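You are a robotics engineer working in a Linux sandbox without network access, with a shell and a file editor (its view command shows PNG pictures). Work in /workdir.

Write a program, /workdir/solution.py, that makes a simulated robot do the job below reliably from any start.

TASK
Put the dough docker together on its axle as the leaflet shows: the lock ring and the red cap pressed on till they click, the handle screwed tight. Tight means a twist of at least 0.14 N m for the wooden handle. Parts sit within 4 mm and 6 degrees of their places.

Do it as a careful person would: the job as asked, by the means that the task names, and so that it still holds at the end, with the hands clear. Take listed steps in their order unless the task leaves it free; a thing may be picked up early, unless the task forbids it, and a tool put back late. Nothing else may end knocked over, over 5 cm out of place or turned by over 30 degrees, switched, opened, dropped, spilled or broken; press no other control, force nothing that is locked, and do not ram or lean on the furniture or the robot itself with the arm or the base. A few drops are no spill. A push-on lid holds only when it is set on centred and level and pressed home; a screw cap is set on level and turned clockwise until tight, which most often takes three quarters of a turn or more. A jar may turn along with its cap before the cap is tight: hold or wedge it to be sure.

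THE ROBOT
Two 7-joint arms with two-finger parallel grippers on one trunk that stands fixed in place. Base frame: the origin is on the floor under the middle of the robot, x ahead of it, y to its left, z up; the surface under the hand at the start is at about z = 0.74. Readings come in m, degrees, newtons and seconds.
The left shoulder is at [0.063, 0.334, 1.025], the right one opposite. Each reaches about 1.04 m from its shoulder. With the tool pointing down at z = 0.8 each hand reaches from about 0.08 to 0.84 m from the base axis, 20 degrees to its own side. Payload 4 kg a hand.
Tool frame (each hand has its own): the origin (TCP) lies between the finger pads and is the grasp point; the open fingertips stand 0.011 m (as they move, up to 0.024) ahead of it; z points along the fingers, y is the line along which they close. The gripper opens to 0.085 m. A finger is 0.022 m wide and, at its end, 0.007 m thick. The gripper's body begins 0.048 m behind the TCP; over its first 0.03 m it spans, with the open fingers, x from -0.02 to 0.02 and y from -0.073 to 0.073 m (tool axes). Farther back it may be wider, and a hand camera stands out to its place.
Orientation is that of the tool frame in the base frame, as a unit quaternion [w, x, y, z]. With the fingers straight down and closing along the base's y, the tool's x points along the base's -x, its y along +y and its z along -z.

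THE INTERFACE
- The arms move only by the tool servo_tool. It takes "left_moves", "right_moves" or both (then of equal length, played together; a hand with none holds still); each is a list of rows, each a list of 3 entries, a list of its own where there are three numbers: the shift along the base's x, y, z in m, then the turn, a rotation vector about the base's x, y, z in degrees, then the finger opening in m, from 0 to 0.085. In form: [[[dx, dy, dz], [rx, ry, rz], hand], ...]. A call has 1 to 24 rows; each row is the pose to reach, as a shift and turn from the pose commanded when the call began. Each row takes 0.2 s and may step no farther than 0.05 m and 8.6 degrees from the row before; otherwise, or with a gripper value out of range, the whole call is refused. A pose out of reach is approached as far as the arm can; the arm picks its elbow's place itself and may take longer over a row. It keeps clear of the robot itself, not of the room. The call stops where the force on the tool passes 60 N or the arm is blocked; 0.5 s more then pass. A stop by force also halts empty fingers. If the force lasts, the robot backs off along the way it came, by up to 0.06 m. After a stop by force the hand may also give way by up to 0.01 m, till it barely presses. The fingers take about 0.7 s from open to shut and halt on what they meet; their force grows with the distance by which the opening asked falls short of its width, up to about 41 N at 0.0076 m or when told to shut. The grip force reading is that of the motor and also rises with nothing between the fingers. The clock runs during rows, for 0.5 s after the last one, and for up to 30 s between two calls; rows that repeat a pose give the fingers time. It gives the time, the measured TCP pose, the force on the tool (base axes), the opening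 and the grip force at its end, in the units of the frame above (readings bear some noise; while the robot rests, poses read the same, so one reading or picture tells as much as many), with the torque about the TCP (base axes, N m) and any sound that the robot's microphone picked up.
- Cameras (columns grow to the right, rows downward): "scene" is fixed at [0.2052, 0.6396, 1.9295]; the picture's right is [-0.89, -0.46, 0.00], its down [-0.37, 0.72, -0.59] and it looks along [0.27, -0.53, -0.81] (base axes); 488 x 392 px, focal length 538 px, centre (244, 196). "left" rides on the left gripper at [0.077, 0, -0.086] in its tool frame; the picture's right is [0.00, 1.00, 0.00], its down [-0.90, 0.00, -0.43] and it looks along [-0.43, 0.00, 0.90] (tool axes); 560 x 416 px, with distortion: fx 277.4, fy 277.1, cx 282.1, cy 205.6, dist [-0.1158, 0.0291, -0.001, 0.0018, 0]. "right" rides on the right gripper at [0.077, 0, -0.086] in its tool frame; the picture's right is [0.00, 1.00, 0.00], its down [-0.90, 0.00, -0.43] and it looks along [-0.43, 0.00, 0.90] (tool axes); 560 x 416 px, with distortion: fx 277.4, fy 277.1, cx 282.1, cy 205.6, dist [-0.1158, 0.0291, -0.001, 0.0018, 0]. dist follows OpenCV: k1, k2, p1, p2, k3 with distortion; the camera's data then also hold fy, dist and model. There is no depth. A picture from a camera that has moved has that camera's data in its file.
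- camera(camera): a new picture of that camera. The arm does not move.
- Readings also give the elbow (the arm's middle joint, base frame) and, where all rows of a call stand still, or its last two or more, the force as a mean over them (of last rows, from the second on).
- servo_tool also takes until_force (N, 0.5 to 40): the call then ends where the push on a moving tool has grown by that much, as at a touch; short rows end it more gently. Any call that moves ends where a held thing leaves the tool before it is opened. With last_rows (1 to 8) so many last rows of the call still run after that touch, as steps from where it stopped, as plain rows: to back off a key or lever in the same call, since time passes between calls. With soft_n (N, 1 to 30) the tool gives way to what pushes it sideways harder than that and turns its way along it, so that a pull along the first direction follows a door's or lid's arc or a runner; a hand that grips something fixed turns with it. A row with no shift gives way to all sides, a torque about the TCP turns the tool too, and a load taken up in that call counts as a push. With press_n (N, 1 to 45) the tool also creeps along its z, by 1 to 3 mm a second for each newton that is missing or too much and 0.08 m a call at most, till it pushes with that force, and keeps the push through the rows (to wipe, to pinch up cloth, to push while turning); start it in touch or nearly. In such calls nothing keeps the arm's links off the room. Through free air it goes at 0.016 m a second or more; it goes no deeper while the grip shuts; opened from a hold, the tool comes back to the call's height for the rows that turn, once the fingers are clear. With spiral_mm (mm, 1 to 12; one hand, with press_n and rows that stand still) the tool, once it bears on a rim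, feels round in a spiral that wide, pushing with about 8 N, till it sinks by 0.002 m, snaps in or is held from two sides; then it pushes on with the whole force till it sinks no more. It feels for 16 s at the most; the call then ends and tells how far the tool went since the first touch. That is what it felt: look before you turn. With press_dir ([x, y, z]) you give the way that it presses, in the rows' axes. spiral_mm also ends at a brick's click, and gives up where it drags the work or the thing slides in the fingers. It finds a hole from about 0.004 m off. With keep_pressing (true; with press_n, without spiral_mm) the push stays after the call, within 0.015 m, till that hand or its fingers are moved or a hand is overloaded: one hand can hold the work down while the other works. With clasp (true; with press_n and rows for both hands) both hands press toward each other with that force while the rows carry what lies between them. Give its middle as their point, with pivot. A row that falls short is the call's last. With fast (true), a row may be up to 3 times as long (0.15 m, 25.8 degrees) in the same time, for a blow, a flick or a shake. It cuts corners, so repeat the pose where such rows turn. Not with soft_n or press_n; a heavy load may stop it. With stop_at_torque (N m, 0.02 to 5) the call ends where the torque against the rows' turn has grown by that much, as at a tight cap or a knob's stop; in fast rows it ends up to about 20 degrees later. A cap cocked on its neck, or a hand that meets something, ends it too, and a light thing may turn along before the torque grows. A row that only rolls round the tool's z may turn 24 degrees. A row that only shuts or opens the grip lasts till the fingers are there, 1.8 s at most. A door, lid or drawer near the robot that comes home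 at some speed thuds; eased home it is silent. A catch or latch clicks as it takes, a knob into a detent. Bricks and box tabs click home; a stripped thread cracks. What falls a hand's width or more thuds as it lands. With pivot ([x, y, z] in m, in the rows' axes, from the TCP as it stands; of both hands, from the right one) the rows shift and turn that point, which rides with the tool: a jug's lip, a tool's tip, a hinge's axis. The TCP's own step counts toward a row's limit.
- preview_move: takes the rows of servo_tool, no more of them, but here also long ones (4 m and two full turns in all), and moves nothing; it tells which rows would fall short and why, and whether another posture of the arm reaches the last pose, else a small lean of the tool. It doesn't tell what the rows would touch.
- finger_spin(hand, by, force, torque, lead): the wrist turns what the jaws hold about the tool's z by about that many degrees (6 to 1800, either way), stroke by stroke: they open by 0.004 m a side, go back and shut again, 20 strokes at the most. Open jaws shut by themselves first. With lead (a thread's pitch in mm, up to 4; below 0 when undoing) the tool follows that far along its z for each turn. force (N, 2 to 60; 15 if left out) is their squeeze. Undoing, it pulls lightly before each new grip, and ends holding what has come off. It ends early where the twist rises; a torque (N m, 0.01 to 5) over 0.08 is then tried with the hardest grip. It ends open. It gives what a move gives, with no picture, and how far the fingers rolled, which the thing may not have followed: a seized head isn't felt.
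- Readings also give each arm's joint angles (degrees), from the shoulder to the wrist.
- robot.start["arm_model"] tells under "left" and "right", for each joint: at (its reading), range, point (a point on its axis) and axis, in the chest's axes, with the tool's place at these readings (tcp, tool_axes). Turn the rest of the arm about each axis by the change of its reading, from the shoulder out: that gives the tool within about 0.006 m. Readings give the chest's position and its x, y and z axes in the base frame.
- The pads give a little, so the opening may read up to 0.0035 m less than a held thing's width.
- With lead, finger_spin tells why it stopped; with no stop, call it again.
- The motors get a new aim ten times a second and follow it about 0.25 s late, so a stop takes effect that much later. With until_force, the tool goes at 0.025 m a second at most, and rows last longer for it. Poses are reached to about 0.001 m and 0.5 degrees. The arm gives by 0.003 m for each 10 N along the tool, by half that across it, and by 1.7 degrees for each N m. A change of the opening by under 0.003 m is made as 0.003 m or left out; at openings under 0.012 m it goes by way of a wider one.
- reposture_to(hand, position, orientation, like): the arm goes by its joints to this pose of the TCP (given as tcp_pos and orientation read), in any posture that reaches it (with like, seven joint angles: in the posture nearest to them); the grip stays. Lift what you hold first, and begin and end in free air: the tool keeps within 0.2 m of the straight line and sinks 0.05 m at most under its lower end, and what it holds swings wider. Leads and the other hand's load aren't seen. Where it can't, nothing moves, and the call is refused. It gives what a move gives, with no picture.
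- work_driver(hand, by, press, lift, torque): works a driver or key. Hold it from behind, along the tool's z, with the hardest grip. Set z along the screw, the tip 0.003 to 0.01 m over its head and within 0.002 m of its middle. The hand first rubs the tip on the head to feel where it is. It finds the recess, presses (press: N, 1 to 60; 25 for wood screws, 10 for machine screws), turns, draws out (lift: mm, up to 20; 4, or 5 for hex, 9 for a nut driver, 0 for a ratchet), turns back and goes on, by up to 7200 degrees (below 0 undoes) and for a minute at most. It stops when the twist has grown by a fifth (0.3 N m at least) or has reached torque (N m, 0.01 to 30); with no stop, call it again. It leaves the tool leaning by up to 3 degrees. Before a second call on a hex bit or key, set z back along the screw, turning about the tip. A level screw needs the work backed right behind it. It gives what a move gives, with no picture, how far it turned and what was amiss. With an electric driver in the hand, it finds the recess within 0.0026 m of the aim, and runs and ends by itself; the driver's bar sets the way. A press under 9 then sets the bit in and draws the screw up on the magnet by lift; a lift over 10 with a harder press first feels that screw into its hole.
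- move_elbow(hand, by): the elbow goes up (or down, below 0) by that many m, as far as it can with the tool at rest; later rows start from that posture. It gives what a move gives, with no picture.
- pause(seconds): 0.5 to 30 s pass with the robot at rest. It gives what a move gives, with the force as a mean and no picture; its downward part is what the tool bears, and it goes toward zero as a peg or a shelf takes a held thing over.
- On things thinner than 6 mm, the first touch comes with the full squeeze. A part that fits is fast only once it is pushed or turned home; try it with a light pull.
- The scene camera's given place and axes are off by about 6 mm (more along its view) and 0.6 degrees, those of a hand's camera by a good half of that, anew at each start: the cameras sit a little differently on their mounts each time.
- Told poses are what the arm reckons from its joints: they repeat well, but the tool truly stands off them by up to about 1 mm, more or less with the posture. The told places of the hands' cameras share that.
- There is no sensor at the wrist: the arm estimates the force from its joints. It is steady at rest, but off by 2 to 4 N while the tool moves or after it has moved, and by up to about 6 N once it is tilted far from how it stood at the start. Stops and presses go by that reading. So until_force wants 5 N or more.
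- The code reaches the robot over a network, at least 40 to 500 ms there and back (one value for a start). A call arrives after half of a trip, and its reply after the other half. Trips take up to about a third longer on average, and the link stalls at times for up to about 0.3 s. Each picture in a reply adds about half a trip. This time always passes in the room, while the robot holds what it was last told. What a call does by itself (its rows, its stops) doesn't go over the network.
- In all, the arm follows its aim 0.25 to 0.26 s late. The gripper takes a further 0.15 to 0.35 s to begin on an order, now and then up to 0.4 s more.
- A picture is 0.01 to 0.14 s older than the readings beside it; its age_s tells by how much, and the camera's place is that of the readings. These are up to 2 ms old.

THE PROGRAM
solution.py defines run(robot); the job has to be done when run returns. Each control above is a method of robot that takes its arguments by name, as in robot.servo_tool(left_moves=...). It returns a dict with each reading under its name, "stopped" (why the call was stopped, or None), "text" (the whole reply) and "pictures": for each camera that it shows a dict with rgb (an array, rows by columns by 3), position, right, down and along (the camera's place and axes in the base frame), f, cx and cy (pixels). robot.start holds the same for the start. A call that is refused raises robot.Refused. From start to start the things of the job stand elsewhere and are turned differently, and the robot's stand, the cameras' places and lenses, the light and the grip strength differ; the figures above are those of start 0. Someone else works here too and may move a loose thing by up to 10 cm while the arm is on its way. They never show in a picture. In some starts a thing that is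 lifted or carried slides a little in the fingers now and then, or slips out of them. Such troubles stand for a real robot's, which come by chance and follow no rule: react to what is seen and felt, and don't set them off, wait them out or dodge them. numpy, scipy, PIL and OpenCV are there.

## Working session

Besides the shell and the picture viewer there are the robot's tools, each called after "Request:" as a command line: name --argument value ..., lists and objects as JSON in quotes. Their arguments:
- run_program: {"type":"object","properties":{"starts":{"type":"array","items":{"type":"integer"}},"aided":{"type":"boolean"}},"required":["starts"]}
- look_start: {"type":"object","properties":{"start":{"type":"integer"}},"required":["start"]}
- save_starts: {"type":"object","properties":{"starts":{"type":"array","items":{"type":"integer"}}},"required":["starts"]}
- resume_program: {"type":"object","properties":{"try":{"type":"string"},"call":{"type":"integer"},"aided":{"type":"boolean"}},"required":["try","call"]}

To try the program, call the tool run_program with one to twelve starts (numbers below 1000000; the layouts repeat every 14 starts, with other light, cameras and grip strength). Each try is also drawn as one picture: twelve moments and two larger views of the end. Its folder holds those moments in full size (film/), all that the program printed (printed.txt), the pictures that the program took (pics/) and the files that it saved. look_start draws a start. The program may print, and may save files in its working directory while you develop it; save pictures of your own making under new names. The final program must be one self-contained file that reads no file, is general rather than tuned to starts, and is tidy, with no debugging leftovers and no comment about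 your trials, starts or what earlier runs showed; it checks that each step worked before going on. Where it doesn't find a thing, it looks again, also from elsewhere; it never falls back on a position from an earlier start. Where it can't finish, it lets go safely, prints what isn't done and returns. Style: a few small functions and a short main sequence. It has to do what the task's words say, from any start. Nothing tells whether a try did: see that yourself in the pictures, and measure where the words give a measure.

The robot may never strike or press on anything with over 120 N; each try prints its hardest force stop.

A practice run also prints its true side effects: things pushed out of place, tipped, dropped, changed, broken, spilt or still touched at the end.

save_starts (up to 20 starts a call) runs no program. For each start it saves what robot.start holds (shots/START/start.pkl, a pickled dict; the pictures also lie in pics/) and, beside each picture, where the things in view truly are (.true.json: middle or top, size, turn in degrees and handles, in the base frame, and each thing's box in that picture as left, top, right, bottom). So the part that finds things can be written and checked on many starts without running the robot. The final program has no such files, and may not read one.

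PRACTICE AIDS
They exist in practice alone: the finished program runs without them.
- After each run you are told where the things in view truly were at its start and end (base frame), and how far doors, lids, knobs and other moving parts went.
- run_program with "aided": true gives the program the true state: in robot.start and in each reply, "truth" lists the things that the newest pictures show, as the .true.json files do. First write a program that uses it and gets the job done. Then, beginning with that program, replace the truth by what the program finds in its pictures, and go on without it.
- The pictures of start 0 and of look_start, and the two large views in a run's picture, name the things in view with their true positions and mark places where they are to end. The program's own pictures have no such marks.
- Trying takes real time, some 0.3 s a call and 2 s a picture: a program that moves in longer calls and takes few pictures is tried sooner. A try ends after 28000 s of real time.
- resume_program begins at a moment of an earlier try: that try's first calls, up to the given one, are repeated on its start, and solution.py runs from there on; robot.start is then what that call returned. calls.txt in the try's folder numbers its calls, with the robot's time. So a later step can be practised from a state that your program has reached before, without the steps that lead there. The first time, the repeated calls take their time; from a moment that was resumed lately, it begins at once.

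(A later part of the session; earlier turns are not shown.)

View /workdir/v/a.png

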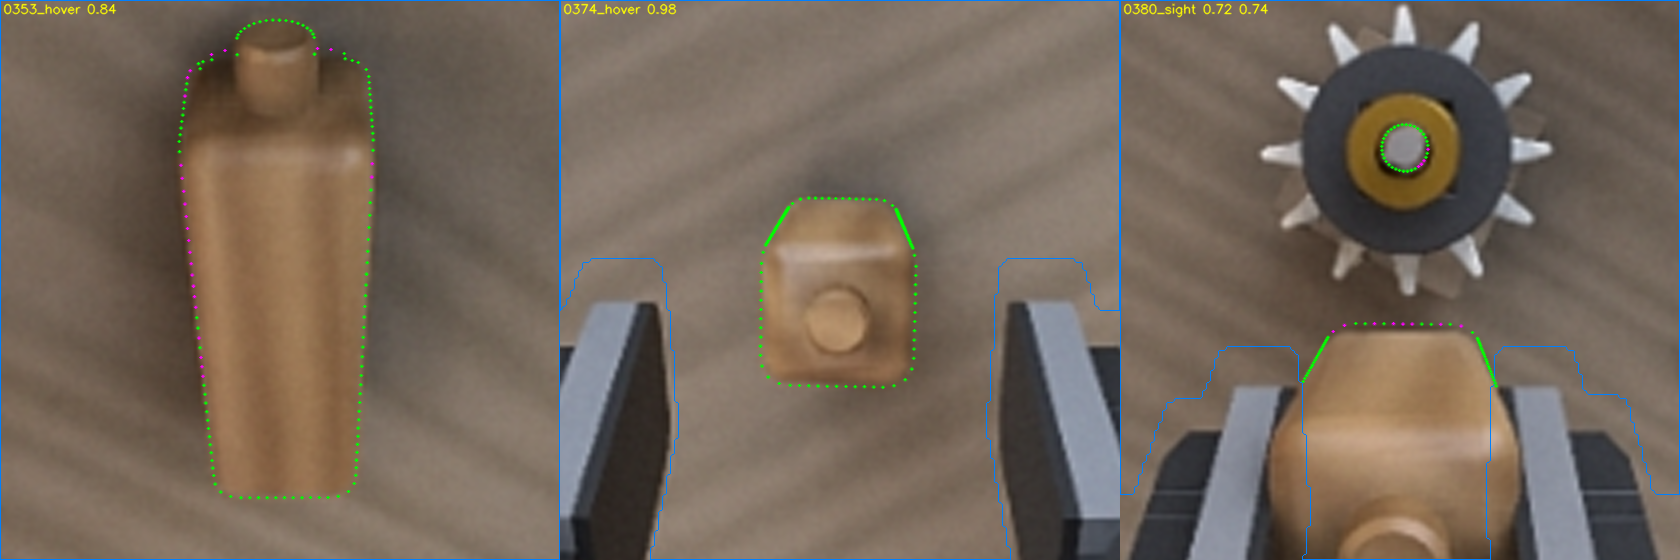

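```bash
cd /workdir && wc -l src/*.py && cat src/a_geometry.py src/b_shapes.py src/c_fit.py
```

```text
  129 src/a_geometry.py
   98 src/b_shapes.py
  121 src/c_fit.py
  255 src/d_find.py
  120 src/e_arm.py
  166 src/f_plan.py
  303 src/g_job.py
   92 src/h_mount.py
   14 src/i_main.py
 1298 total
"""Puts the dough docker together on its axle, in the order of its leaflet.

Poses are 4x4 matrices in the base frame, lengths are in m, angles in degrees.
A part's frame lies in its middle, with z along its bore, upward when it is mounted.
"""
import functools
import itertools

import cv2
import numpy as np
from scipy.optimize import least_squares
from scipy.spatial.transform import Rotation

MM = 0.001
UP = np.array([0.0, 0.0, 1.0])


# ---------------------------------------------------------------- geometry

def frame(axes=np.eye(3), at=(0, 0, 0)):
    pose = np.eye(4)
    pose[:3, :3], pose[:3, 3] = axes, at
    return pose


def turn(degrees):
    return Rotation.from_rotvec(degrees, degrees=True).as_matrix()


def turn_between(start, end):
    """The rotation vector, in base axes, that takes one pose's axes to another's."""
    return Rotation.from_matrix(end[:3, :3] @ start[:3, :3].T).as_rotvec(degrees=True)


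def nudged(pose, shift=(0, 0, 0), rotation=(0, 0, 0)):
    return frame(turn(rotation) @ pose[:3, :3], pose[:3, 3] + shift)


def upright(at, yaw=0.0):
    return frame(turn(yaw * UP), at)


def carry(pose, points):
    return np.asarray(points) @ pose[:3, :3].T + pose[:3, 3]


def unit(vectors):
    return vectors / (np.linalg.norm(vectors, axis=-1, keepdims=True) + 1e-12)


def heading(azimuth):
    return np.array([np.cos(np.radians(azimuth)), np.sin(np.radians(azimuth)), 0.0])


def bearing(vector):
    return np.degrees(np.arctan2(vector[1], vector[0]))


def wrap(angle, period=360):
    return (angle + period / 2) % period - period / 2


def lean(pose):
    """The angle between a pose's z and the vertical."""
    return np.degrees(np.arccos(np.clip(pose[2, 2], -1, 1)))


def apart(a, b):
    """The level distance between two poses."""
    return np.linalg.norm(a[:2, 3] - b[:2, 3])


def tool_axes(azimuth, tilt, roll=0.0):
    """Fingers down and tilted toward the azimuth, with the camera on that side."""
    return Rotation.from_euler('ZYX', (azimuth, -tilt, roll + 180), degrees=True).as_matrix()


def attitude(tool):
    """The azimuth, tilt and roll of a tool pose."""
    azimuth, pitch, roll = Rotation.from_matrix(tool[:3, :3]).as_euler('ZYX', degrees=True)
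    return azimuth, -pitch, wrap(roll - 180)


def between(start, end, step, angle=8):
    """Evenly spaced poses that lead from one pose to another, each a row's step from the last."""
    shift, rotation = end[:3, 3] - start[:3, 3], turn_between(start, end)
    count = 1 + int(max(np.linalg.norm(shift) / step, np.linalg.norm(rotation) / angle))
    return [nudged(start, shift * share, rotation * share) for share in np.arange(1, count + 1) / count]


# ---------------------------------------------------------------- the hand

def fingertip(gap):
    """How far the fingertips stand ahead of the TCP at this opening."""
    return np.sqrt(0.057 ** 2 - (gap / 2 - 0.005) ** 2) - 0.0325


def hand_boxes(gap):
    """Boxes (low corner, high corner) in the tool frame: eight of the fingers, then the rest."""
    half, tip, linkage = gap / 2, fingertip(gap), 0.063 + 0.12 * gap
    finger = [((-0.011, half, tip - 0.038), (0.011, half + 0.007, tip)),
              ((-0.008, half, tip - 0.045), (0.008, half + 0.012, tip - 0.006)),
              ((-0.020, half, -0.090), (0.020, half + 0.014, tip - 0.039)),
              ((-0.014, half, -0.090), (0.014, half + 0.032, tip - 0.045))]
    other = [((x0, -y1, z0), (x1, -y0, z1)) for (x0, y0, z0), (x1, y1, z1) in finger]
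    return np.array(finger + other + [
        ((-0.020, -0.040, -0.100), (0.020, 0.040, -0.048)),
        ((-0.010, -linkage, -0.090), (0.010, linkage, -0.060)),
        ((-0.038, -0.024, -0.340), (0.038, 0.024, -0.100)),
        ((-0.024, -0.038, -0.340), (0.024, 0.038, -0.100)),
        ((-0.055, -0.016, -0.120), (-0.028, 0.016, -0.082)),
        ((0.040, -0.016, -0.122), (0.100, 0.016, -0.082)),
        ((0.035, -0.047, -0.170), (0.084, 0.047, -0.138))])


def box_points(box, spacing):
    """A grid of points on the faces of a box."""
    sides = [np.linspace(a, b, 2 + int((b - a) / spacing)) for a, b in zip(*box)]
    grid = np.stack(np.meshgrid(*sides), -1).reshape(-1, 3)
    return grid[((grid == box[0]) | (grid == box[1])).any(1)]


@functools.lru_cache
def hand_points(*gaps):
    """Points on the fingers at these openings, and on the rest of the hand."""
    fingers = [box_points(box, 0.006) for gap in gaps for box in hand_boxes(gap)[:8]]
    return np.vstack(fingers), np.vstack([box_points(box, 0.012) for box in hand_boxes(max(gaps))[8:]])


# ---------------------------------------------------------------- the parts

def polar(radii, angles):
    return np.stack([radii * np.cos(np.radians(angles)), radii * np.sin(np.radians(angles))], -1)


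def circle(width):
    return polar(width / 2, np.arange(0, 360, 10))


def square(width, rounding=0.0):
    corners = np.repeat(np.arange(45, 360, 90), 4 if rounding else 1)
    arcs = corners + np.tile([-45, -15, 15, 45] if rounding else [0], 4)
    return polar((width / 2 - rounding) * np.sqrt(2), corners) + polar(rounding, arcs)


def star(width, root):
    angles = (np.arange(0, 360, 30)[:, None] + [-10.5, -1.8, 1.8, 10.5]).ravel()
    return polar(np.tile([root, width, width, root], 12) / 2, angles)


def polygon_edges(polygon, outward, low, high):
    """Points along a prism's edges: place, direction, and the normals of the two faces there."""
    sides = np.roll(polygon, -1, 0) - polygon
    along = np.c_[unit(sides), np.zeros(len(sides))]
    normals = outward * np.cross(along, UP)
    for i, (corner, side) in enumerate(zip(polygon, sides)):
        count = max(1, round(np.linalg.norm(side) / 1.5))
        for share, (z, face) in itertools.product((np.arange(count) + 0.5) / count, ((low, -UP), (high, UP))):
            yield np.r_[corner + share * side, z], along[i], normals[i], face
        if outward > 0 and np.cross(along[i - 1], along[i])[2] > 0:
            for z in np.arange(low + 1, high, 2.0):
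                yield np.r_[corner, z], UP, normals[i - 1], normals[i]


def radius_table(polygon):
    """A polygon's distance from its middle, for each degree from -180 on."""
    if polygon is None:
        return np.zeros(361)
    rim = np.linspace(polygon, np.roll(polygon, -1, 0), 60, endpoint=False).reshape(-1, 2)
    return np.interp(np.arange(-180, 181), bearing(rim.T), np.hypot(*rim.T), period=360)


class Shape:
    """A stack of prisms, each (outline, bore, low, high) in mm, and the colour it is told by."""

    def __init__(self, colour, *prisms, by_face=False):
        self.colour, self.by_face = colour, by_face
        edges = [edge for outline, bore, low, high in prisms
                 for polygon, outward in ((outline, 1), (bore, -1)) if polygon is not None
                 for edge in polygon_edges(polygon, outward, low, high)]
        self.points, self.along, self.side, self.face = np.array(edges).transpose(1, 0, 2)
        self.points = self.points * MM
        self.solids = [(radius_table(outline) * MM, radius_table(bore) * MM, low * MM, high * MM)
                       for outline, bore, low, high in prisms]
        self.radius = np.hypot(*self.points.T[:2]).max()
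        self.height = np.ptp(self.points[:, 2])

    def contains(self, points):
        x, y, z = np.moveaxis(points, -1, 0)
        radius, angle = np.hypot(x, y), np.rint(bearing((x, y)) + 180).astype(int)
        return np.any([(z > low) & (z < high) & (radius < outer[angle]) & (radius >= inner[angle])
                       for outer, inner, low, high in self.solids], 0)

    def edges_from(self, eye):
        """The points of the silhouette (or, from afar, of the nearer rim), their direction and their outward way."""
        sight = unit(eye - self.points)
        side_seen, face_seen = (sight * self.side).sum(1) > 0, (sight * self.face).sum(1) > 0
        if self.by_face and np.linalg.norm(eye) > 0.16:
            keep = face_seen & (self.face[:, 2] != 0)
            return self.points[keep], self.along[keep], self.side[keep]
        keep = np.flatnonzero(side_seen != face_seen)
        outward = unit(self.side + self.face)[keep]
        steps = np.geomspace(0.001, self.height + 2 * self.radius, 16)
        rays = (self.points[keep] + 0.0002 * outward)[:, None] + sight[keep, None] * np.r_[steps, -steps][:, None]
        free = ~self.contains(rays).any(1)
        return self.points[keep[free]], self.along[keep[free]], outward[free]


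SHAPES = {
    'collar': Shape('brass', (circle(20), None, -4, 4)),
    'core': Shape('dark', (circle(31), None, -52.5, -47.5), (square(16), None, -47.5, 52.5)),
    'wheel': Shape('white', (star(56, 34.5), square(17), -5, 5), by_face=True),
    'spacer': Shape('red', (circle(32), square(17), -5, 5)),
    'lock ring': Shape('dark', (circle(39), square(17), -4.5, 4.5)),
    'handle': Shape('wood', (square(20, 4), None, -38.5, -37), (square(24, 4), None, -37, 29),
                    (square(20, 4), None, 29, 31.5), (circle(9.5), None, 31.5, 38.5)),
    'cap': Shape('red', (circle(22), None, -8.5, 3.5), (circle(17), None, 3.5, 6.5), (circle(9), None, 6.5, 8.5)),
    'stub': Shape('wood', (square(24, 4), None, -22, 0)),
    'post': Shape('dark', (square(16), None, -10, 0)),
    'tip': Shape('steel', (circle(7.6), None, -1, 0)),
}
NEEDED = {'collar': 2, 'core': 1, 'wheel': 5, 'spacer': 4, 'lock ring': 1, 'handle': 1, 'cap': 1}
WIDTHS = {'collar': 0.020, 'core': 0.016, 'wheel': 0.056, 'spacer': 0.032, 'lock ring': 0.039,
          'handle': 0.024, 'cap': 0.022}
TALL = ('core', 'handle')


# ---------------------------------------------------------------- fitting shapes to pictures

# How the logarithms of red, green and blue change from the wood around to a thing of each colour.
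COLOURS = {'red': (1.0, -1.4, 0.4), 'brass': (-0.5, 1.4, -0.9), 'white': (-0.3, 0.0, 0.9),
           'dark': (-1.6, 0.0, 1.1), 'wood': (1.8, 0.0, -1.8), 'steel': (-1.3, 0.0, 1.8)}
BY_HUE = ['wood']  # too glossy for their edges to show in brightness


def sample(image, pixels):
    return cv2.remap(image, pixels.astype(np.float32), None, cv2.INTER_LINEAR, borderMode=cv2.BORDER_REPLICATE)


class View:
    """A picture of a hand's camera, and the part of it that the hand itself doesn't hide."""

    def __init__(self, picture, arm):
        self.arm, self.lens, self.tool, self.gap = arm, picture, arm.pose, arm.gap
        self.rgb = cv2.GaussianBlur(picture['rgb'].astype(np.float32), (0, 0), 0.6)
        axes = np.transpose([picture['right'], picture['down'], picture['along']])
        self.told = frame(Rotation.from_matrix(axes).as_matrix(), picture['position'])
        self.mask_hand()

    @property
    def pose(self):
        return self.told @ self.arm.mount_error

    def mask_hand(self):
        self.clear = np.zeros(self.rgb.shape[:2], np.uint8)
        self.clear[3:-3, 3:-3] = 1
        for box in hand_boxes(self.gap)[:9]:
            self.hide(carry(self.tool, np.maximum(box_points(box, 0.01), (-1, -1, -0.06))))

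    def hide(self, points):
        """Leaves out the part of the picture that a body with these points covers."""
        hull = cv2.convexHull(np.rint(self.project(points)).astype(np.int32))
        cv2.fillConvexPoly(self.clear, hull, 0)
        cv2.polylines(self.clear, [hull], True, 0, 4)

    def project(self, points):
        pose, lens = self.pose, self.lens
        local = (points - pose[:3, 3]) @ pose[:3, :3]
        x, y = np.moveaxis(np.clip(local[..., :2] / np.maximum(local[..., 2:], 1e-3), -2, 2), -1, 0)
        k1, k2, p1, p2, k3 = lens['dist']
        r2 = x * x + y * y
        gain = 1 + r2 * (k1 + r2 * (k2 + r2 * k3))
        return np.stack([lens['cx'] + lens['f'] * (x * gain + 2 * p1 * x * y + p2 * (r2 + 2 * x * x)),
                         lens['cy'] + lens['fy'] * (y * gain + 2 * p2 * x * y + p1 * (r2 + 2 * y * y))], -1)

    def shows(self, pixels):
        columns, rows = np.moveaxis(np.clip(pixels, 0, np.array(self.clear.shape[::-1]) - 1).astype(int), -1, 0)
        return self.clear[rows, columns] > 0

    def pixels_per_metre(self, point):
        return self.lens['f'] / max((point - self.pose[:3, 3]) @ self.pose[:3, 2], 0.02)


def match_edges(view, shape, pose, reach):
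    """Looks up to `reach` pixels to both sides of the shape's edges for an edge of its colour.

    Gives the edge points, how their pixels cross the edge as they move, how far off the
    found edges lie (pixels) and how clear they are (0 to 1)."""
    points, along, outward = shape.edges_from(carry(np.linalg.inv(pose), view.pose[:3, 3]))
    points, along, outward = carry(pose, points), along @ pose[:3, :3].T, outward @ pose[:3, :3].T
    pixels = view.project(points)
    seen = view.shows(pixels)
    if not seen.any():
        return np.zeros((0, 3)), np.zeros((0, 3)), np.zeros(0), np.zeros(0)
    points, along, outward, pixels = points[seen], along[seen], outward[seen], pixels[seen]
    motion = (view.project(points[:, None] + 1e-4 * np.eye(3)) - pixels[:, None]) / 1e-4
    normal = unit(np.einsum('ni,nij->nj', along, motion))[:, ::-1] * (1, -1)
    normal *= np.sign(np.einsum('ni,nij,nj->n', outward, motion, normal))[:, None]
    steps = np.arange(-np.ceil(2 * reach) - 4, np.ceil(2 * reach) + 5) / 2
    profile = sample(view.rgb, pixels[:, None] + steps[:, None] * normal[:, None])
    tint = np.log(profile + 12) @ COLOURS[shape.colour]
    contrast = np.maximum(tint[:, :-6] - tint[:, 6:], 0)
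    clarity = np.minimum(contrast / 0.3, 1)[:, 1:-1]
    slope = np.linalg.norm(profile[:, 2:] - profile[:, :-2], axis=2)[:, 2:-2]
    if shape.colour in BY_HUE:
        slope = contrast
    before, here, after = slope[:, :-2], slope[:, 1:-1], slope[:, 2:]
    merit = (here >= np.maximum(before, after)) * np.sqrt(here) * clarity * np.exp(-(steps[4:-4] / reach) ** 2)
    best = np.arange(len(points)), merit.argmax(1)
    finer = 0.25 * (after - before)[best] / np.maximum((2 * here - before - after)[best], 1e-3)
    offset = steps[4:-4][best[1]] + np.clip(finer, -0.25, 0.25)
    return points, np.einsum('nij,nj->ni', motion, normal), offset, clarity[best] * (merit[best] > 0)


def edge_terms(view, shape, pose, slack):
    """Weighted equations for the shift and turn of a shape that is off by about `slack`."""
    scale = view.pixels_per_metre(pose[:3, 3])
    reach = max(1.5, slack * scale)
    points, crossing, offset, clarity = match_edges(view, shape, pose, reach)
    weight = np.sqrt(clarity / (1 + (offset / (0.4 * reach)) ** 2) * min(1, 0.0015 * scale / 3))
    terms = np.c_[crossing, np.cross(points - pose[:3, 3], crossing) * np.pi / 180]
    return terms * weight[:, None], offset * weight


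def fit(views, shape, pose, freedom, slack=0.003, azimuth=0.0):
    """The pose that best fits the pictures.

    `freedom` is how far it may shift along and turn about the azimuth, the side and the vertical."""
    ways = np.kron(np.eye(2), turn(azimuth * UP)) / freedom
    guess, stiffness = pose, ways @ ways.T
    for share in (1, 1, 0.6, 0.6, 0.3, 0.3, 0, 0):
        terms, offsets = map(np.concatenate, zip(*(edge_terms(v, shape, pose, slack * share) for v in views)))
        moved = np.r_[pose[:3, 3] - guess[:3, 3], turn_between(guess, pose)]
        step = np.linalg.solve(terms.T @ terms + stiffness, terms.T @ offsets - stiffness @ moved)
        pose = nudged(pose, step[:3], step[3:])
    return pose


def support(views, shape, pose, slack=0.0):
    """The share of the shape's edges that the pictures show where the pose puts them."""
    found = []
    for view in views:
        near = max(2.0 if shape.colour in BY_HUE else 1.3, slack * view.pixels_per_metre(pose[:3, 3]))
        _, _, offset, clarity = match_edges(view, shape, pose, 1.5 * near)
        found.extend(clarity * np.exp(-(offset / near) ** 2))
    return sum(found) / max(len(found), 20)
```

```bash
cd /workdir && cat src/d_find.py src/e_arm.py
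```

```text
# ---------------------------------------------------------------- the bench

TABLE_Z, BOARD_Z, BLOCK_Z, STUB_Z, TIP_Z = 0.740, 0.752, 0.803, 0.827, 0.961
POST_Z, STUD_Z = 0.940, 1.025  # the tops of the mounted core and handle
# The leaflet's order, and the height at which each part's lower face ends.
STEPS = [('collar', STUB_Z), ('core', 0.835), ('wheel', 0.840), ('spacer', 0.850), ('wheel', 0.860),
         ('spacer', 0.870), ('wheel', 0.880), ('spacer', 0.890), ('wheel', 0.900), ('spacer', 0.910),
         ('wheel', 0.920), ('lock ring', 0.930), ('collar', POST_Z), ('handle', 0.948), ('cap', 1.018)]
CORNER, EXTENT, CELL = np.array([0.0, -0.85]), np.array([1.1, 1.7]), 0.002
GRID = CORNER + np.moveaxis(np.mgrid[:EXTENT[0]:CELL, :EXTENT[1]:CELL], 0, -1)
# The table, the board and what is fixed to it, around the axle.
TABLE = np.array([(-0.42, -0.57), (0.30, -0.57), (0.30, 0.57), (-0.42, 0.57)])
BOARD = np.array([(-0.180, -0.399), (0.140, -0.399), (0.140, 0.399), (-0.180, 0.399)])
PEGS = ((0.070, -0.120), (-0.012, -0.120))
LEAFLET_FOOT, LEAFLET_HALF, LEAFLET_SLOPE = 0.141, 0.211, 1.96


class Relief:
    """How high things stand at each place, in cells of a millimetre."""

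    def __init__(self, heights=None):
        self.heights = np.full(np.rint(EXTENT / MM).astype(int), TABLE_Z, np.float32) if heights is None else heights

    def add(self, points, top=None):
        """Raises the hull of the points to their highest one, or to `top`."""
        cells = np.rint((points[:, :2] - CORNER) / MM).astype(np.int32)
        inside = cv2.fillConvexPoly(np.zeros(self.heights.shape, np.uint8), cv2.convexHull(cells[:, ::-1].copy()), 1)
        np.maximum(self.heights, top or points[:, 2].max(), out=self.heights, where=inside > 0)

    def grown(self, margin):
        """The relief with every outline widened by the margin."""
        kernel = cv2.getStructuringElement(cv2.MORPH_ELLIPSE, (5, 5))
        return Relief(cv2.dilate(self.heights, kernel, iterations=round(margin / MM / 2)))

    def headroom(self, points):
        """How far the lowest of the points stays above what is under it."""
        cells = np.clip(np.rint((points[..., :2] - CORNER) / MM).astype(int), 0, np.array(self.heights.shape) - 1)
        return (points[..., 2] - self.heights[cells[..., 0], cells[..., 1]]).min(-1)


def laid_out(board, outline):
    return carry(board, np.c_[outline, np.zeros(len(outline))])


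def beyond(board, rectangle, at):
    """How far a place lies outside the far, left, near and right side of a rectangle."""
    local = (at - board[:2, 3]) @ board[:2, :2]
    return np.concatenate([local - rectangle[2], rectangle[0] - local], -1)


def bench_relief(board):
    """The table, the board, its block and pegs, the leaflet, and the room beyond the table."""
    relief = Relief()
    relief.add(laid_out(board, BOARD), BOARD_Z)
    relief.add(laid_out(board, square(0.066)), BLOCK_Z)
    relief.add(laid_out(board, square(0.026)), STUB_Z)
    for peg in PEGS:
        relief.add(laid_out(board, circle(0.008) + peg), BOARD_Z + 0.02)
    for behind in np.arange(0, 0.16, 0.004):
        strip = [(LEAFLET_FOOT + x, y) for x in (behind, 0.2) for y in (-LEAFLET_HALF, LEAFLET_HALF)]
        relief.add(laid_out(board, strip), BOARD_Z + behind * LEAFLET_SLOPE)
    return relief


# ---------------------------------------------------------------- finding things

LEVEL = (0.01, 0.01, 0.0001, 0.01, 0.01, 20)
FREE = (0.01, 0.01, 0.005, 15, 15, 15)


class Thing:
    def __init__(self, kind, pose, quality):
        self.kind, self.pose, self.quality, self.shape = kind, pose, quality, SHAPES[kind]

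    @property
    def points(self):
        return carry(self.pose, self.shape.points)

    def overlaps(self, other):
        hulls = [cv2.convexHull(thing.points[:, :2].astype(np.float32) / MM) for thing in (self, other)]
        return cv2.intersectConvexConvex(*hulls)[0] > 0.4 * min(map(cv2.contourArea, hulls))


def colour_maps(views, z):
    """How strongly each cell of the level plane at z shows each colour, as a mean over the pictures."""
    sums, count = dict.fromkeys(COLOURS, 0), 0.2
    for view in views:
        pixels = view.project(np.dstack([GRID, np.full(GRID.shape[:2], z)]))
        seen = view.shows(pixels)
        logs = np.log(sample(view.rgb, pixels) + 12)
        logs[~seen] = np.median(logs[seen], 0) if seen.any() else 3
        around = cv2.medianBlur((80 * (logs - 2.45)).astype(np.uint8), 51) / 80 + 2.456
        maps = {colour: (logs - around) @ weights for colour, weights in COLOURS.items()}
        maps['wood'] = maps['wood'] - np.maximum(maps['red'], 0) - 2 * np.maximum(maps['brass'] - 0.1, 0)
        sums, count = {c: sums[c] + seen * np.clip(maps[c], -0.2, 0.6) for c in maps}, count + seen
    return {colour: (total / count).astype(np.float32) for colour, total in sums.items()}


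def likeness(strength, points):
    """How well the hull of the points, seen from above, matches a colour map around each cell."""
    hull = cv2.convexHull(np.rint(0.8 * points[:, 1::-1] / CELL + 40).astype(np.int32))
    inside = cv2.fillConvexPoly(np.zeros((81, 81), np.float32), hull, 1)
    rim = cv2.dilate(inside, np.ones((11, 11))) - cv2.dilate(inside, np.ones((3, 3)))
    return cv2.filter2D(strength, -1, cv2.GaussianBlur(inside / inside.sum() - rim / rim.sum(), (0, 0), 1.5))


def peaks(score, least):
    """The cells where a score is highest within 2 cm, the best first."""
    cells = np.argwhere((score >= cv2.dilate(score, np.ones((19, 19)))) & (score > least))
    return sorted(map(tuple, cells), key=lambda cell: -score[cell])


def views_of(views, point, count=5):
    """The pictures that show a point from nearest by."""
    showing = [v for v in views if v.shows(v.project(point + 0.01 * np.r_[np.eye(3), -np.eye(3)])).all()]
    return sorted(showing, key=lambda view: np.linalg.norm(view.pose[:3, 3] - point))[:count]


def spin_to_fit(views, kind, pose):
    """The pose turned about its own z so that its square and its spikes match best."""
    if kind in ('collar', 'cap') or (kind in TALL and lean(pose) > 45):
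        return pose
    turned = [pose @ upright((0, 0, 0), yaw) for yaw in np.arange(0, 90, 6 if kind == 'wheel' else 15)]
    return max(turned, key=lambda p: support(views, SHAPES[kind], p, 0.002))


def settle(views, kind, pose, freedom, slack=0.004):
    """The thing fitted near a rough pose whose turn about its own z isn't known."""
    for _ in range(2):
        pose = fit(views, SHAPES[kind], spin_to_fit(views[:3], kind, pose), freedom, slack)
    clearest = sorted(support([view], SHAPES[kind], pose) for view in views)[-3:]
    return Thing(kind, pose, np.mean(clearest))


def tipped(tilt, azimuth):
    return turn(azimuth * UP) @ turn([0, tilt, 0])


def resting(kind, axes, at, floor):
    return frame(axes, (*at, floor - (SHAPES[kind].points @ axes[2]).min()))


def likely_poses(kind, axes, at, board):
    """How a part may rest at a place: on the board or the table, or leaning on the board's edge."""
    out, radius = beyond(board, BOARD, at), SHAPES[kind].radius
    poses = [resting(kind, axes, at, BOARD_Z if out.max() < 0.004 else TABLE_Z)]
    if lean(axes) > 45:
        return [poses[0] @ frame(turn([flip, 0, 0]), shift * UP) for flip in (0, 180) for shift in np.arange(-2, 3) * 0.008]
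    if kind not in TALL and -0.004 < out.max() < radius:
        tilt = np.degrees(np.arctan2(BOARD_Z - TABLE_Z, radius))
        poses.append(resting(kind, tipped(tilt, bearing(board[:, 0]) + 90 * out.argmax()), at, TABLE_Z))
    return poses


def best_fit(views, kind, poses):
    """The best fit from the most promising of some rough poses."""
    poses = sorted(poses, key=lambda pose: -support(views[:3], SHAPES[kind], pose, 0.004))
    return max((settle(views, kind, pose, LEVEL if abs(wrap(lean(pose), 90)) < 0.1 else FREE) for pose in poses[:4]),
               key=lambda thing: thing.quality)


def identify(views, kind, axes, at, board):
    """The part of a kind that fits best at a place; a ring that fits poorly may be tipped up."""
    poses = likely_poses(kind, axes, at, board)
    thing = best_fit(views, kind, poses)
    if kind in TALL or thing.quality > 0.55:
        return thing
    floor = carry(poses[0], SHAPES[kind].points)[:, 2].min()
    other = best_fit(views, kind, [resting(kind, tipped(tilt, azimuth), at, floor)
                                   for tilt in (30, 60, 89, 120) for azimuth in range(0, 360, 30)])
    other.quality -= 0.15
    return other if other.quality > thing.quality else thing


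def search(views, board, kinds, around=None):
    """The loose parts of these kinds that the pictures show, the clearest first."""
    maps, found = colour_maps(views, BOARD_Z + 0.008), []
    on_table = beyond(board, TABLE, GRID).max(-1) < 0
    on_table &= bench_relief(board).heights[::round(CELL / MM), ::round(CELL / MM)] < BOARD_Z + 0.03
    if around is not None:
        on_table &= np.linalg.norm(GRID - around[:2], axis=-1) < 0.14
    for kind in kinds:
        lying = [tipped(90, azimuth) for azimuth in range(0, 180, 15)]
        for ways in ([np.eye(3)], lying) if kind in TALL else ([np.eye(3)],):
            scores = np.array([likeness(maps[SHAPES[kind].colour], SHAPES[kind].points @ axes.T) for axes in ways])
            for cell in peaks(scores.max(0) * on_table, 0.08)[:NEEDED[kind] + 6]:
                near = views_of(views, np.r_[GRID[cell], BOARD_Z])
                if near:
                    found.append(identify(near, kind, ways[scores[:, cell[0], cell[1]].argmax()], GRID[cell], board))
    things = []
    for thing in sorted(found, key=lambda thing: -thing.quality):
        if thing.quality > 0.45 and not any(thing.overlaps(other) for other in things):
            things.append(thing)
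    return things


def find_board(views):
    """The board's frame: under the axle, with x toward the leaflet. None if the axle isn't seen."""
    wood, found = likeness(colour_maps(views, STUB_Z - 0.006)['wood'], SHAPES['stub'].points), []
    for cell in peaks(wood, 0.03):
        near = views_of(views, np.r_[GRID[cell], STUB_Z])
        if len(near) > 2 and len(found) < 6:
            stub = settle(near, 'stub', upright((*GRID[cell], STUB_Z)), LEVEL)
            tip = settle(near, 'tip', upright((*stub.pose[:2, 3], TIP_Z)), LEVEL, 0.003)
            found.append((stub.quality * tip.quality, *stub.pose[:2, 3]))
    quality, x, y = max(found, default=(0, 0, 0))
    rim = np.linspace(BOARD, np.roll(BOARD, -1, 0), 40, endpoint=False)[3:-2]
    outward = 0.004 * np.array([(0, -1), (1, 0), (0, 1), (-1, 0)])

    def contrast(board):
        total = 0
        for view in views:
            pixels = np.array([view.project(laid_out(board, (rim + way).reshape(-1, 2))) for way in (-outward, outward)])
            inner, outer = np.log(sample(view.rgb, pixels) + 12) @ (-1, 0, 1)
            total += np.clip(inner - outer, -0.1, 0.1)[view.shows(pixels).all(0)].sum()
        return total

    yaws = np.arange(-40, 40, 0.25)
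    scores = np.convolve([contrast(upright((x, y, BOARD_Z), yaw)) for yaw in yaws], np.hanning(9), 'same')
    return upright((x, y, BOARD_Z), yaws[scores.argmax()]) if quality > 0.08 else None


def calibrate(views):
    """Finds how each camera really sits on its hand, from flat parts seen from many sides."""
    marks, sightings = [], []
    for view in views:
        maps = colour_maps([view], BOARD_Z + 0.008)
        for kind in ('wheel', 'spacer'):
            shape = SHAPES[kind]
            for cell in peaks(likeness(maps[shape.colour], shape.points), 0.15):
                thing = settle([view], kind, upright((*GRID[cell], BOARD_Z + shape.height / 2)), LEVEL)
                if thing.quality < 0.7:
                    continue
                at = thing.pose[:3, 3]
                same = [i for i, mark in enumerate(marks) if np.linalg.norm(mark - at) < 0.028]
                if not same:
                    marks.append(at)
                sightings.append((view, same[0] if same else len(marks) - 1, view.project(at)))
    arms = list({view.arm.name: view.arm for view in views}.values())
    marks, spread = np.array(marks), np.tile([0.005] * 3 + [0.5] * 3, len(arms))

    def misses(unknowns):
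        errors, shifts = unknowns[:len(spread)], unknowns[len(spread):].reshape(-1, 2) * MM
        for arm, error in zip(arms, (errors * spread).reshape(-1, 6)):
            arm.mount_error = frame(turn(error[3:]), error[:3])
        places = marks + np.c_[shifts, np.zeros(len(marks))]
        return np.r_[np.ravel([view.project(places[i]) - pixel for view, i, pixel in sightings]), 0.3 * errors]

    best = least_squares(misses, np.zeros(len(spread) + 2 * len(marks)), loss='soft_l1', f_scale=0.3, diff_step=None)
    left_over = np.median(np.abs(misses(best.x)))
    for view in views:
        view.mask_hand()
    return len(sightings), left_over


# ---------------------------------------------------------------- the arms

WIDEST = 0.085
WRIST = 0.3095  # from the TCP back to the wrist
TOUCH = 6  # N


class Setback(Exception):
    """Something went otherwise than planned; a new look and a new try may mend it."""


class GiveUp(Exception):
    """The job can't be finished."""


class Arm:
    """One arm: its readings, the pose it was last told (aim), and its moves."""

    def __init__(self, robot, name):
        self.robot, self.name, self.side = robot, name, 1 if name == 'left' else -1
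        self.shoulder = robot.start['chest position'] + np.array([0.06, 0.33 * self.side, 0])
        self.home = frame(tool_axes(19 * self.side, 4), (0.50, 0.48 * self.side, 1.08))
        self.mount_error, self.opening, self.held = np.eye(4), WIDEST, None
        self.read(robot.start)
        self.aim = self.pose

    def read(self, reply):
        w, x, y, z = reply[self.name + '_orientation']
        self.pose = frame(Rotation.from_quat([x, y, z, w]).as_matrix(), reply[self.name + '_tcp_pos'])
        self.gap, self.reply = reply[self.name + '_finger_gap'], reply

    def rows(self, poses):
        return {self.name + '_moves': [[(pose[:3, 3] - self.aim[:3, 3]).tolist(),
                                        turn_between(self.aim, pose).tolist(), float(self.opening)] for pose in poses]}

    def follow(self, path, **options):
        """Runs along the poses; False if it stopped or fell short."""
        path = [pose for a, b in zip([self.aim] + path, path) for pose in between(a, b, 0.045)]
        for first in range(0, len(path), 20):
            poses = path[first:first + 20]
            self.read(self.robot.servo_tool(**self.rows(poses), **options))
            short = 'out of reach' in self.reply['text'] and self.distance_to(poses[-1]) > 0.002
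            if "on the row's line" in self.reply['text']:
                passed = [pose for a, b in zip([self.aim] + poses, poses) for pose in between(a, b, 0.0003, 0.3)]
                self.aim = min(passed, key=self.distance_to)
            else:
                self.aim = self.pose if short or 'now the measured' in self.reply['text'] else poses[-1]
            if short or self.reply['stopped']:
                return False
        return True

    def distance_to(self, pose):
        return np.linalg.norm(self.pose[:3] - pose[:3], axis=0) @ (0.02, 0.02, 0.02, 1)

    def move(self, goal, step=0.04, **options):
        return self.follow(between(self.aim, goal, step), **options)

    def rise(self, height, **options):
        return self.move(nudged(self.aim, height * UP), **options)

    def lower(self, depth, force=TOUCH):
        """Goes down till it touches something; False if it did."""
        return self.rise(-depth, step=0.005, until_force=force)

    def grip(self, opening):
        self.opening = float(np.clip(opening, 0, WIDEST))
        self.follow([self.aim])

    def look(self):
        return View(self.robot.camera(camera=self.name)['pictures'][self.name], self)

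    def unfold(self):
        """Takes the elbow-up posture at its home, from which the whole table is in reach."""
        x, y, z, w = Rotation.from_matrix(self.home[:3, :3]).as_quat().tolist()
        self.read(self.robot.reposture_to(hand=self.name, position=self.home[:3, 3].tolist(),
                                          orientation=[w, x, y, z], like=[-19, 20, 0, 80, 0, 76, 0]))
        self.aim = self.home

    @property
    def twist(self):
        """How far the elbow has swung aside or the wrist has flipped; from 1 on, joints may run out."""
        angles = np.abs(self.reply[self.name + '_joint angles'])
        return max(angles[2] / 60, angles[4] / 90)

    def swivel(self, tool):
        """How far a tool pose is turned from pointing away from the shoulder."""
        return wrap(attitude(tool)[0] - bearing(tool[:3, 3] - self.shoulder))

    def reaches(self, tool):
        wrist = tool[:3, 3] - WRIST * tool[:3, 2]
        return 0.27 < np.linalg.norm(wrist - self.shoulder) < 0.728 and wrist[0] > 0.16

    def drawn_in(self, tool):
        """The pose shifted toward the shoulder till it is in reach."""
        inward = unit((self.shoulder - tool[:3, 3]) * (1, 1, 0))
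        return next(filter(self.reaches, (frame(tool[:3, :3], tool[:3, 3] + inward * by * MM) for by in range(0, 200, 3))), tool)

    def can_follow(self, poses):
        """Asks the robot itself whether its joints allow these poses, one after the other."""
        try:
            return 'would fall short' not in self.robot.preview_move(**self.rows(poses))['text']
        except self.robot.Refused:
            return False

    def swing(self, start, end):
        """Poses from one tool pose to another that turn the way the wrist can."""
        ends = [(*tool[:3, 3], bearing(tool[:3, 3] - self.shoulder) + self.swivel(tool), *attitude(tool)[1:])
                for tool in (start, end)]
        change = np.subtract(ends[1], ends[0])
        count = 1 + int(max(np.linalg.norm(change[:3]) / 0.04, np.abs(change[3:]).sum() / 7.5))
        return [self.drawn_in(frame(tool_axes(*at[3:]), at[:3])) for at in np.linspace(*ends, count + 1)[1:-1]] + [end]

    def climb(self, tool, height):
        """Up from a tool pose to a height: straight while in reach, then drawn in toward the shoulder."""
        poses = [tool]
        while poses[-1][2, 3] < height - 1e-6:
            poses.append(self.drawn_in(nudged(poses[-1], min(0.02, height - poses[-1][2, 3]) * UP)))
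        return poses
```

```bash
cd /workdir && cat src/f_plan.py
```

```text
# ---------------------------------------------------------------- planning

# Where a part's middle may lie on the pads: along the tool's x, and behind the fingertips.
PAD_SPOTS = ((0, 0.010), (-0.002, 0.005), (0, 0.0025), (-0.007, 0.002), (-0.007, 0.001), (-0.009, 0.001),
             (0.004, 0.002), (0.007, 0.003))
BEST_TILT = 22
PUSH = 0.05


class Grasp:
    """A way to hold a part: by which arm, from which tool pose, and how the part then sits in the hand."""

    def __init__(self, arm, thing, tool, width, spare):
        self.arm, self.tool, self.width, self.opening = arm, tool, width, min(width + spare, WIDEST)
        self.kind, self.shape, self.in_hand = thing.kind, thing.shape, np.linalg.inv(tool) @ thing.pose

    @property
    def pose(self):
        return self.arm.pose @ self.in_hand

    @property
    def bottom(self):
        return self.pose[2, 3] - self.shape.height / 2

    @property
    def tilt(self):
        """The tool's tilt with which the part is upright; None where it is pinched by its ends."""
        x, y, z = self.in_hand[:3, 2]
        return np.degrees(np.arctan2(x, -z)) if abs(y) < 0.3 else None


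def route(arm, goal, relief, opening):
    """A low, clear way to a tool pose: up, across and down."""
    start, hand = arm.aim, np.vstack(hand_points(round(opening, 3)))
    if arm.held:
        hand = np.vstack([hand, carry(arm.held.in_hand, arm.held.shape.points[::5])])
    lowest = max(min(start[2, 3], goal[2, 3]), 0.88 if apart(start, goal) > 0.05 else 0)
    for margin in (0.018, 0.006):
        grown = relief.grown(margin)
        for height in np.arange(lowest, 1.25, 0.03):
            up, down = arm.climb(start, height), arm.climb(goal, height)
            across = [up[-1]] + arm.swing(up[-1], down[-1])
            slanted = [pose for leg in (up, down) for pose in leg if apart(pose, leg[0]) > 1e-6]
            checked = [pose for a, b in zip(across, across[1:]) for pose in between(a, b, 0.015)] + slanted
            if all(grown.headroom(carry(pose, hand)) > margin for pose in [up[-1]] + checked) \
                    and all(map(arm.reaches, across)):
                return up[1:] + across + down[::-1]
    return None


def pinches(thing):
    """Ways to pinch a thing: the hand's azimuth, the width, and the point between the pads."""
    kind, pose = thing.kind, thing.pose
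    if abs(wrap(lean(pose), 180)) < 12:
        step = 90 if kind in TALL else 15 if kind == 'wheel' else 10
        point = pose[:3, 3] + UP * {'core': 0.030, 'handle': 0.012, 'cap': -0.002}.get(kind, 0)
        return [(bearing(pose[:3, 0]) + turned, WIDTHS[kind], point) for turned in range(0, 360, step)]
    points = [carry(pose, along * UP) for along in ((0.012, -0.008, 0.024, -0.028) if kind in TALL else (0, 0.002))]
    ways = [(bearing(pose[:3, 2]) + turned, WIDTHS[kind], point) for turned in (0, 180) for point in points]
    if abs(lean(pose) - 90) < 15 and thing.shape.height < WIDEST:
        ways += [(bearing(pose[:3, 2]) + turned, thing.shape.height, pose[:3, 3]) for turned in (90, 270)]
    return ways


def grasps(arms, thing, relief, suits):
    """The suitable grasps of a thing that are in reach and clear of all else: the roomy and plain ones first."""
    options = []
    for (azimuth, width, point), tilt in itertools.product(pinches(thing), range(-38, 63, 5)):
        axes = tool_axes(azimuth, tilt)
        for arm, (rank, (x, depth)) in itertools.product(arms, enumerate(PAD_SPOTS)):
            tool = frame(axes, point - axes @ (x, 0, fingertip(width) - depth))
            if arm.reaches(tool) and abs(arm.swivel(tool)) < 150:
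                cost = abs(arm.swivel(tool)) / 40 + abs(tilt - BEST_TILT) / 12 + 0.4 * rank \
                    + np.linalg.norm(point - arm.shoulder) / 0.2 + (width != WIDTHS[thing.kind])
                options.append((cost, arm, tool, width))
    options.sort(key=lambda option: option[0])
    with_it = Relief(relief.heights.copy())
    with_it.add(thing.points)
    for spare, finger_margin, body_margin in ((0.016, 0.004, 0.014), (0.009, 0.002, 0.004)):
        around_fingers, around_body = relief.grown(finger_margin), with_it.grown(body_margin)
        for _, arm, tool, width in options:
            grasp = Grasp(arm, thing, tool, width, spare)
            fingers, body = hand_points(width, grasp.opening)
            if suits(grasp) and around_fingers.headroom(carry(tool, fingers)) > 0.001 \
                    and around_body.headroom(carry(tool, body)) > 0.004:
                yield grasp


def holding_upright(arm, in_hand, at, swivel):
    """The tool pose that holds a part upright at a place, turned by `swivel` from straight out."""
    tool = upright(at) @ np.linalg.inv(in_hand)
    return upright(at, bearing(at - arm.shoulder) + swivel - attitude(tool)[0]) @ np.linalg.inv(in_hand)


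def fit_to_mount(grasp, board):
    """Whether the part can go from this grasp straight onto the axle."""
    if grasp.tilt is None or not 11 < grasp.tilt < 38 or (grasp.kind in TALL and lean(grasp.tool @ grasp.in_hand) > 12):
        return False
    at = np.r_[board[:2, 3], (STUD_Z if grasp.kind == 'cap' else TIP_Z) + 0.02 + grasp.shape.height / 2]
    swivels = (0,) if grasp.kind in ('collar', 'core', 'cap') else (-50, 50)
    return all(grasp.arm.reaches(holding_upright(grasp.arm, grasp.in_hand, at, swivel)) for swivel in swivels)


def fit_to_stand(grasp):
    """Whether the hand stays above the board when it stands the part upright."""
    return grasp.tilt is not None and abs(grasp.tilt) < 64


def free_places(board, relief, near):
    """Places on the board with room around them, the roomiest and nearest first."""
    places = laid_out(board, [(x, y) for x in np.arange(-0.145, 0.01, 0.025) for y in np.arange(-0.35, 0.36, 0.025)])
    room = cv2.distanceTransform((relief.heights < BOARD_Z + 0.002).astype(np.uint8), cv2.DIST_L2, 3) * MM
    room = room[tuple(np.rint((places[:, :2] - CORNER) / MM).astype(int).T)]
    from_axle = np.linalg.norm(places - board[:3, 3], axis=1)
    cost = np.linalg.norm(places - near, axis=1) - 20 * np.minimum(room, 0.065) - 10 * np.minimum(from_axle, 0.16)
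    return [places[i] for i in np.argsort(cost) if room[i] > 0.04][:12:2]


def put_downs(grasp, places, relief):
    """Tool poses that set a part down at free places: upright if they can, else with its top toward the shoulder."""
    arm, (fingers, body) = grasp.arm, hand_points(grasp.width, grasp.width + 0.02)
    taken = grasp.tool @ grasp.in_hand
    for at in places:
        if fit_to_stand(grasp):
            tools = [holding_upright(arm, grasp.in_hand, at, swivel) for swivel in (0, 45, -45, 90, -90, 135, -135)]
        else:
            turns = bearing(arm.shoulder - at) - bearing(taken[:3, 2]) + np.array([0, 45, -45, 90, -90])
            tools = [frame(turn(by * UP) @ taken[:3, :3], at) @ np.linalg.inv(grasp.in_hand) for by in turns]
        for tool in tools:
            tool = nudged(tool, (BOARD_Z - carry(tool @ grasp.in_hand, grasp.shape.points)[:, 2].min()) * UP)
            if arm.reaches(tool) and abs(arm.swivel(tool)) < 150:
                lift = max(0, 0.001 - relief.headroom(carry(tool, fingers)), 0.01 - relief.headroom(carry(tool, body)))
                if lift < (1e-4 if grasp.kind in TALL else 0.009):
                    yield nudged(tool, lift * UP)


def pushes(arms, thing, board, relief):
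    """Start and end of a push with shut fingers that slides a thing to where it has more room."""
    fingers, body = hand_points(0.0)
    with_it = Relief(relief.heights.copy())
    with_it.add(thing.points)
    around_start, around_fingers, around_body = with_it.grown(0.004), relief.grown(0.002), relief.grown(0.006)
    ways = [heading(bearing(board[:, 0]) + turned) for turned in range(0, 360, 15)]
    floor, options = max(thing.points[:, 2].min(), BOARD_Z if lean(thing.pose) % 180 > 12 else 0), []
    for way in ways:
        goal = thing.pose[:3, 3] + PUSH * way
        if all(relief.headroom(thing.points + share * PUSH * way) > -0.002 for share in (0.3, 0.6, 1)):
            gain = min(np.linalg.norm(goal - board[:3, 3]), 0.14) - max(beyond(board, BOARD, goal[:2]).max(), -0.05)
            for turned, tilt, spin in itertools.product((0, 15, -15, 90, -90, 180), (15, 30, 42), (0, 90, -90)):
                axes = tool_axes(bearing(way) + turned, tilt) @ turn(spin * UP)
                options.append(((abs(tilt - 30) + abs(turned) + abs(spin) / 4) / 600 - gain, way, axes))
    for _, way, axes in sorted(options, key=lambda option: option[0]):
        tips = fingers @ axes.T
        low = tips[tips[:, 2] < tips[:, 2].min() + 0.008]
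        behind = (low @ way).max() - (thing.points @ way).min()
        middle = thing.pose[:3, 3] - low.mean(0)
        touch = np.r_[(middle - (middle @ way + behind) * way)[:2], floor + 0.002 - tips[:, 2].min()]
        start, end = frame(axes, touch - 0.012 * way), frame(axes, touch + PUSH * way)
        if around_start.headroom(carry(start, fingers)) > 0.001 and all(
                around_fingers.headroom(carry(tool, fingers)) > 0.001 and around_body.headroom(carry(tool, body)) > 0.005
                for tool in [start] + between(start, end, 0.01)):
            for arm in sorted(arms, key=lambda arm: np.linalg.norm(touch - arm.shoulder)):
                if arm.reaches(start) and arm.reaches(end) and abs(arm.swivel(start)) < 150:
                    yield arm, start, end
```

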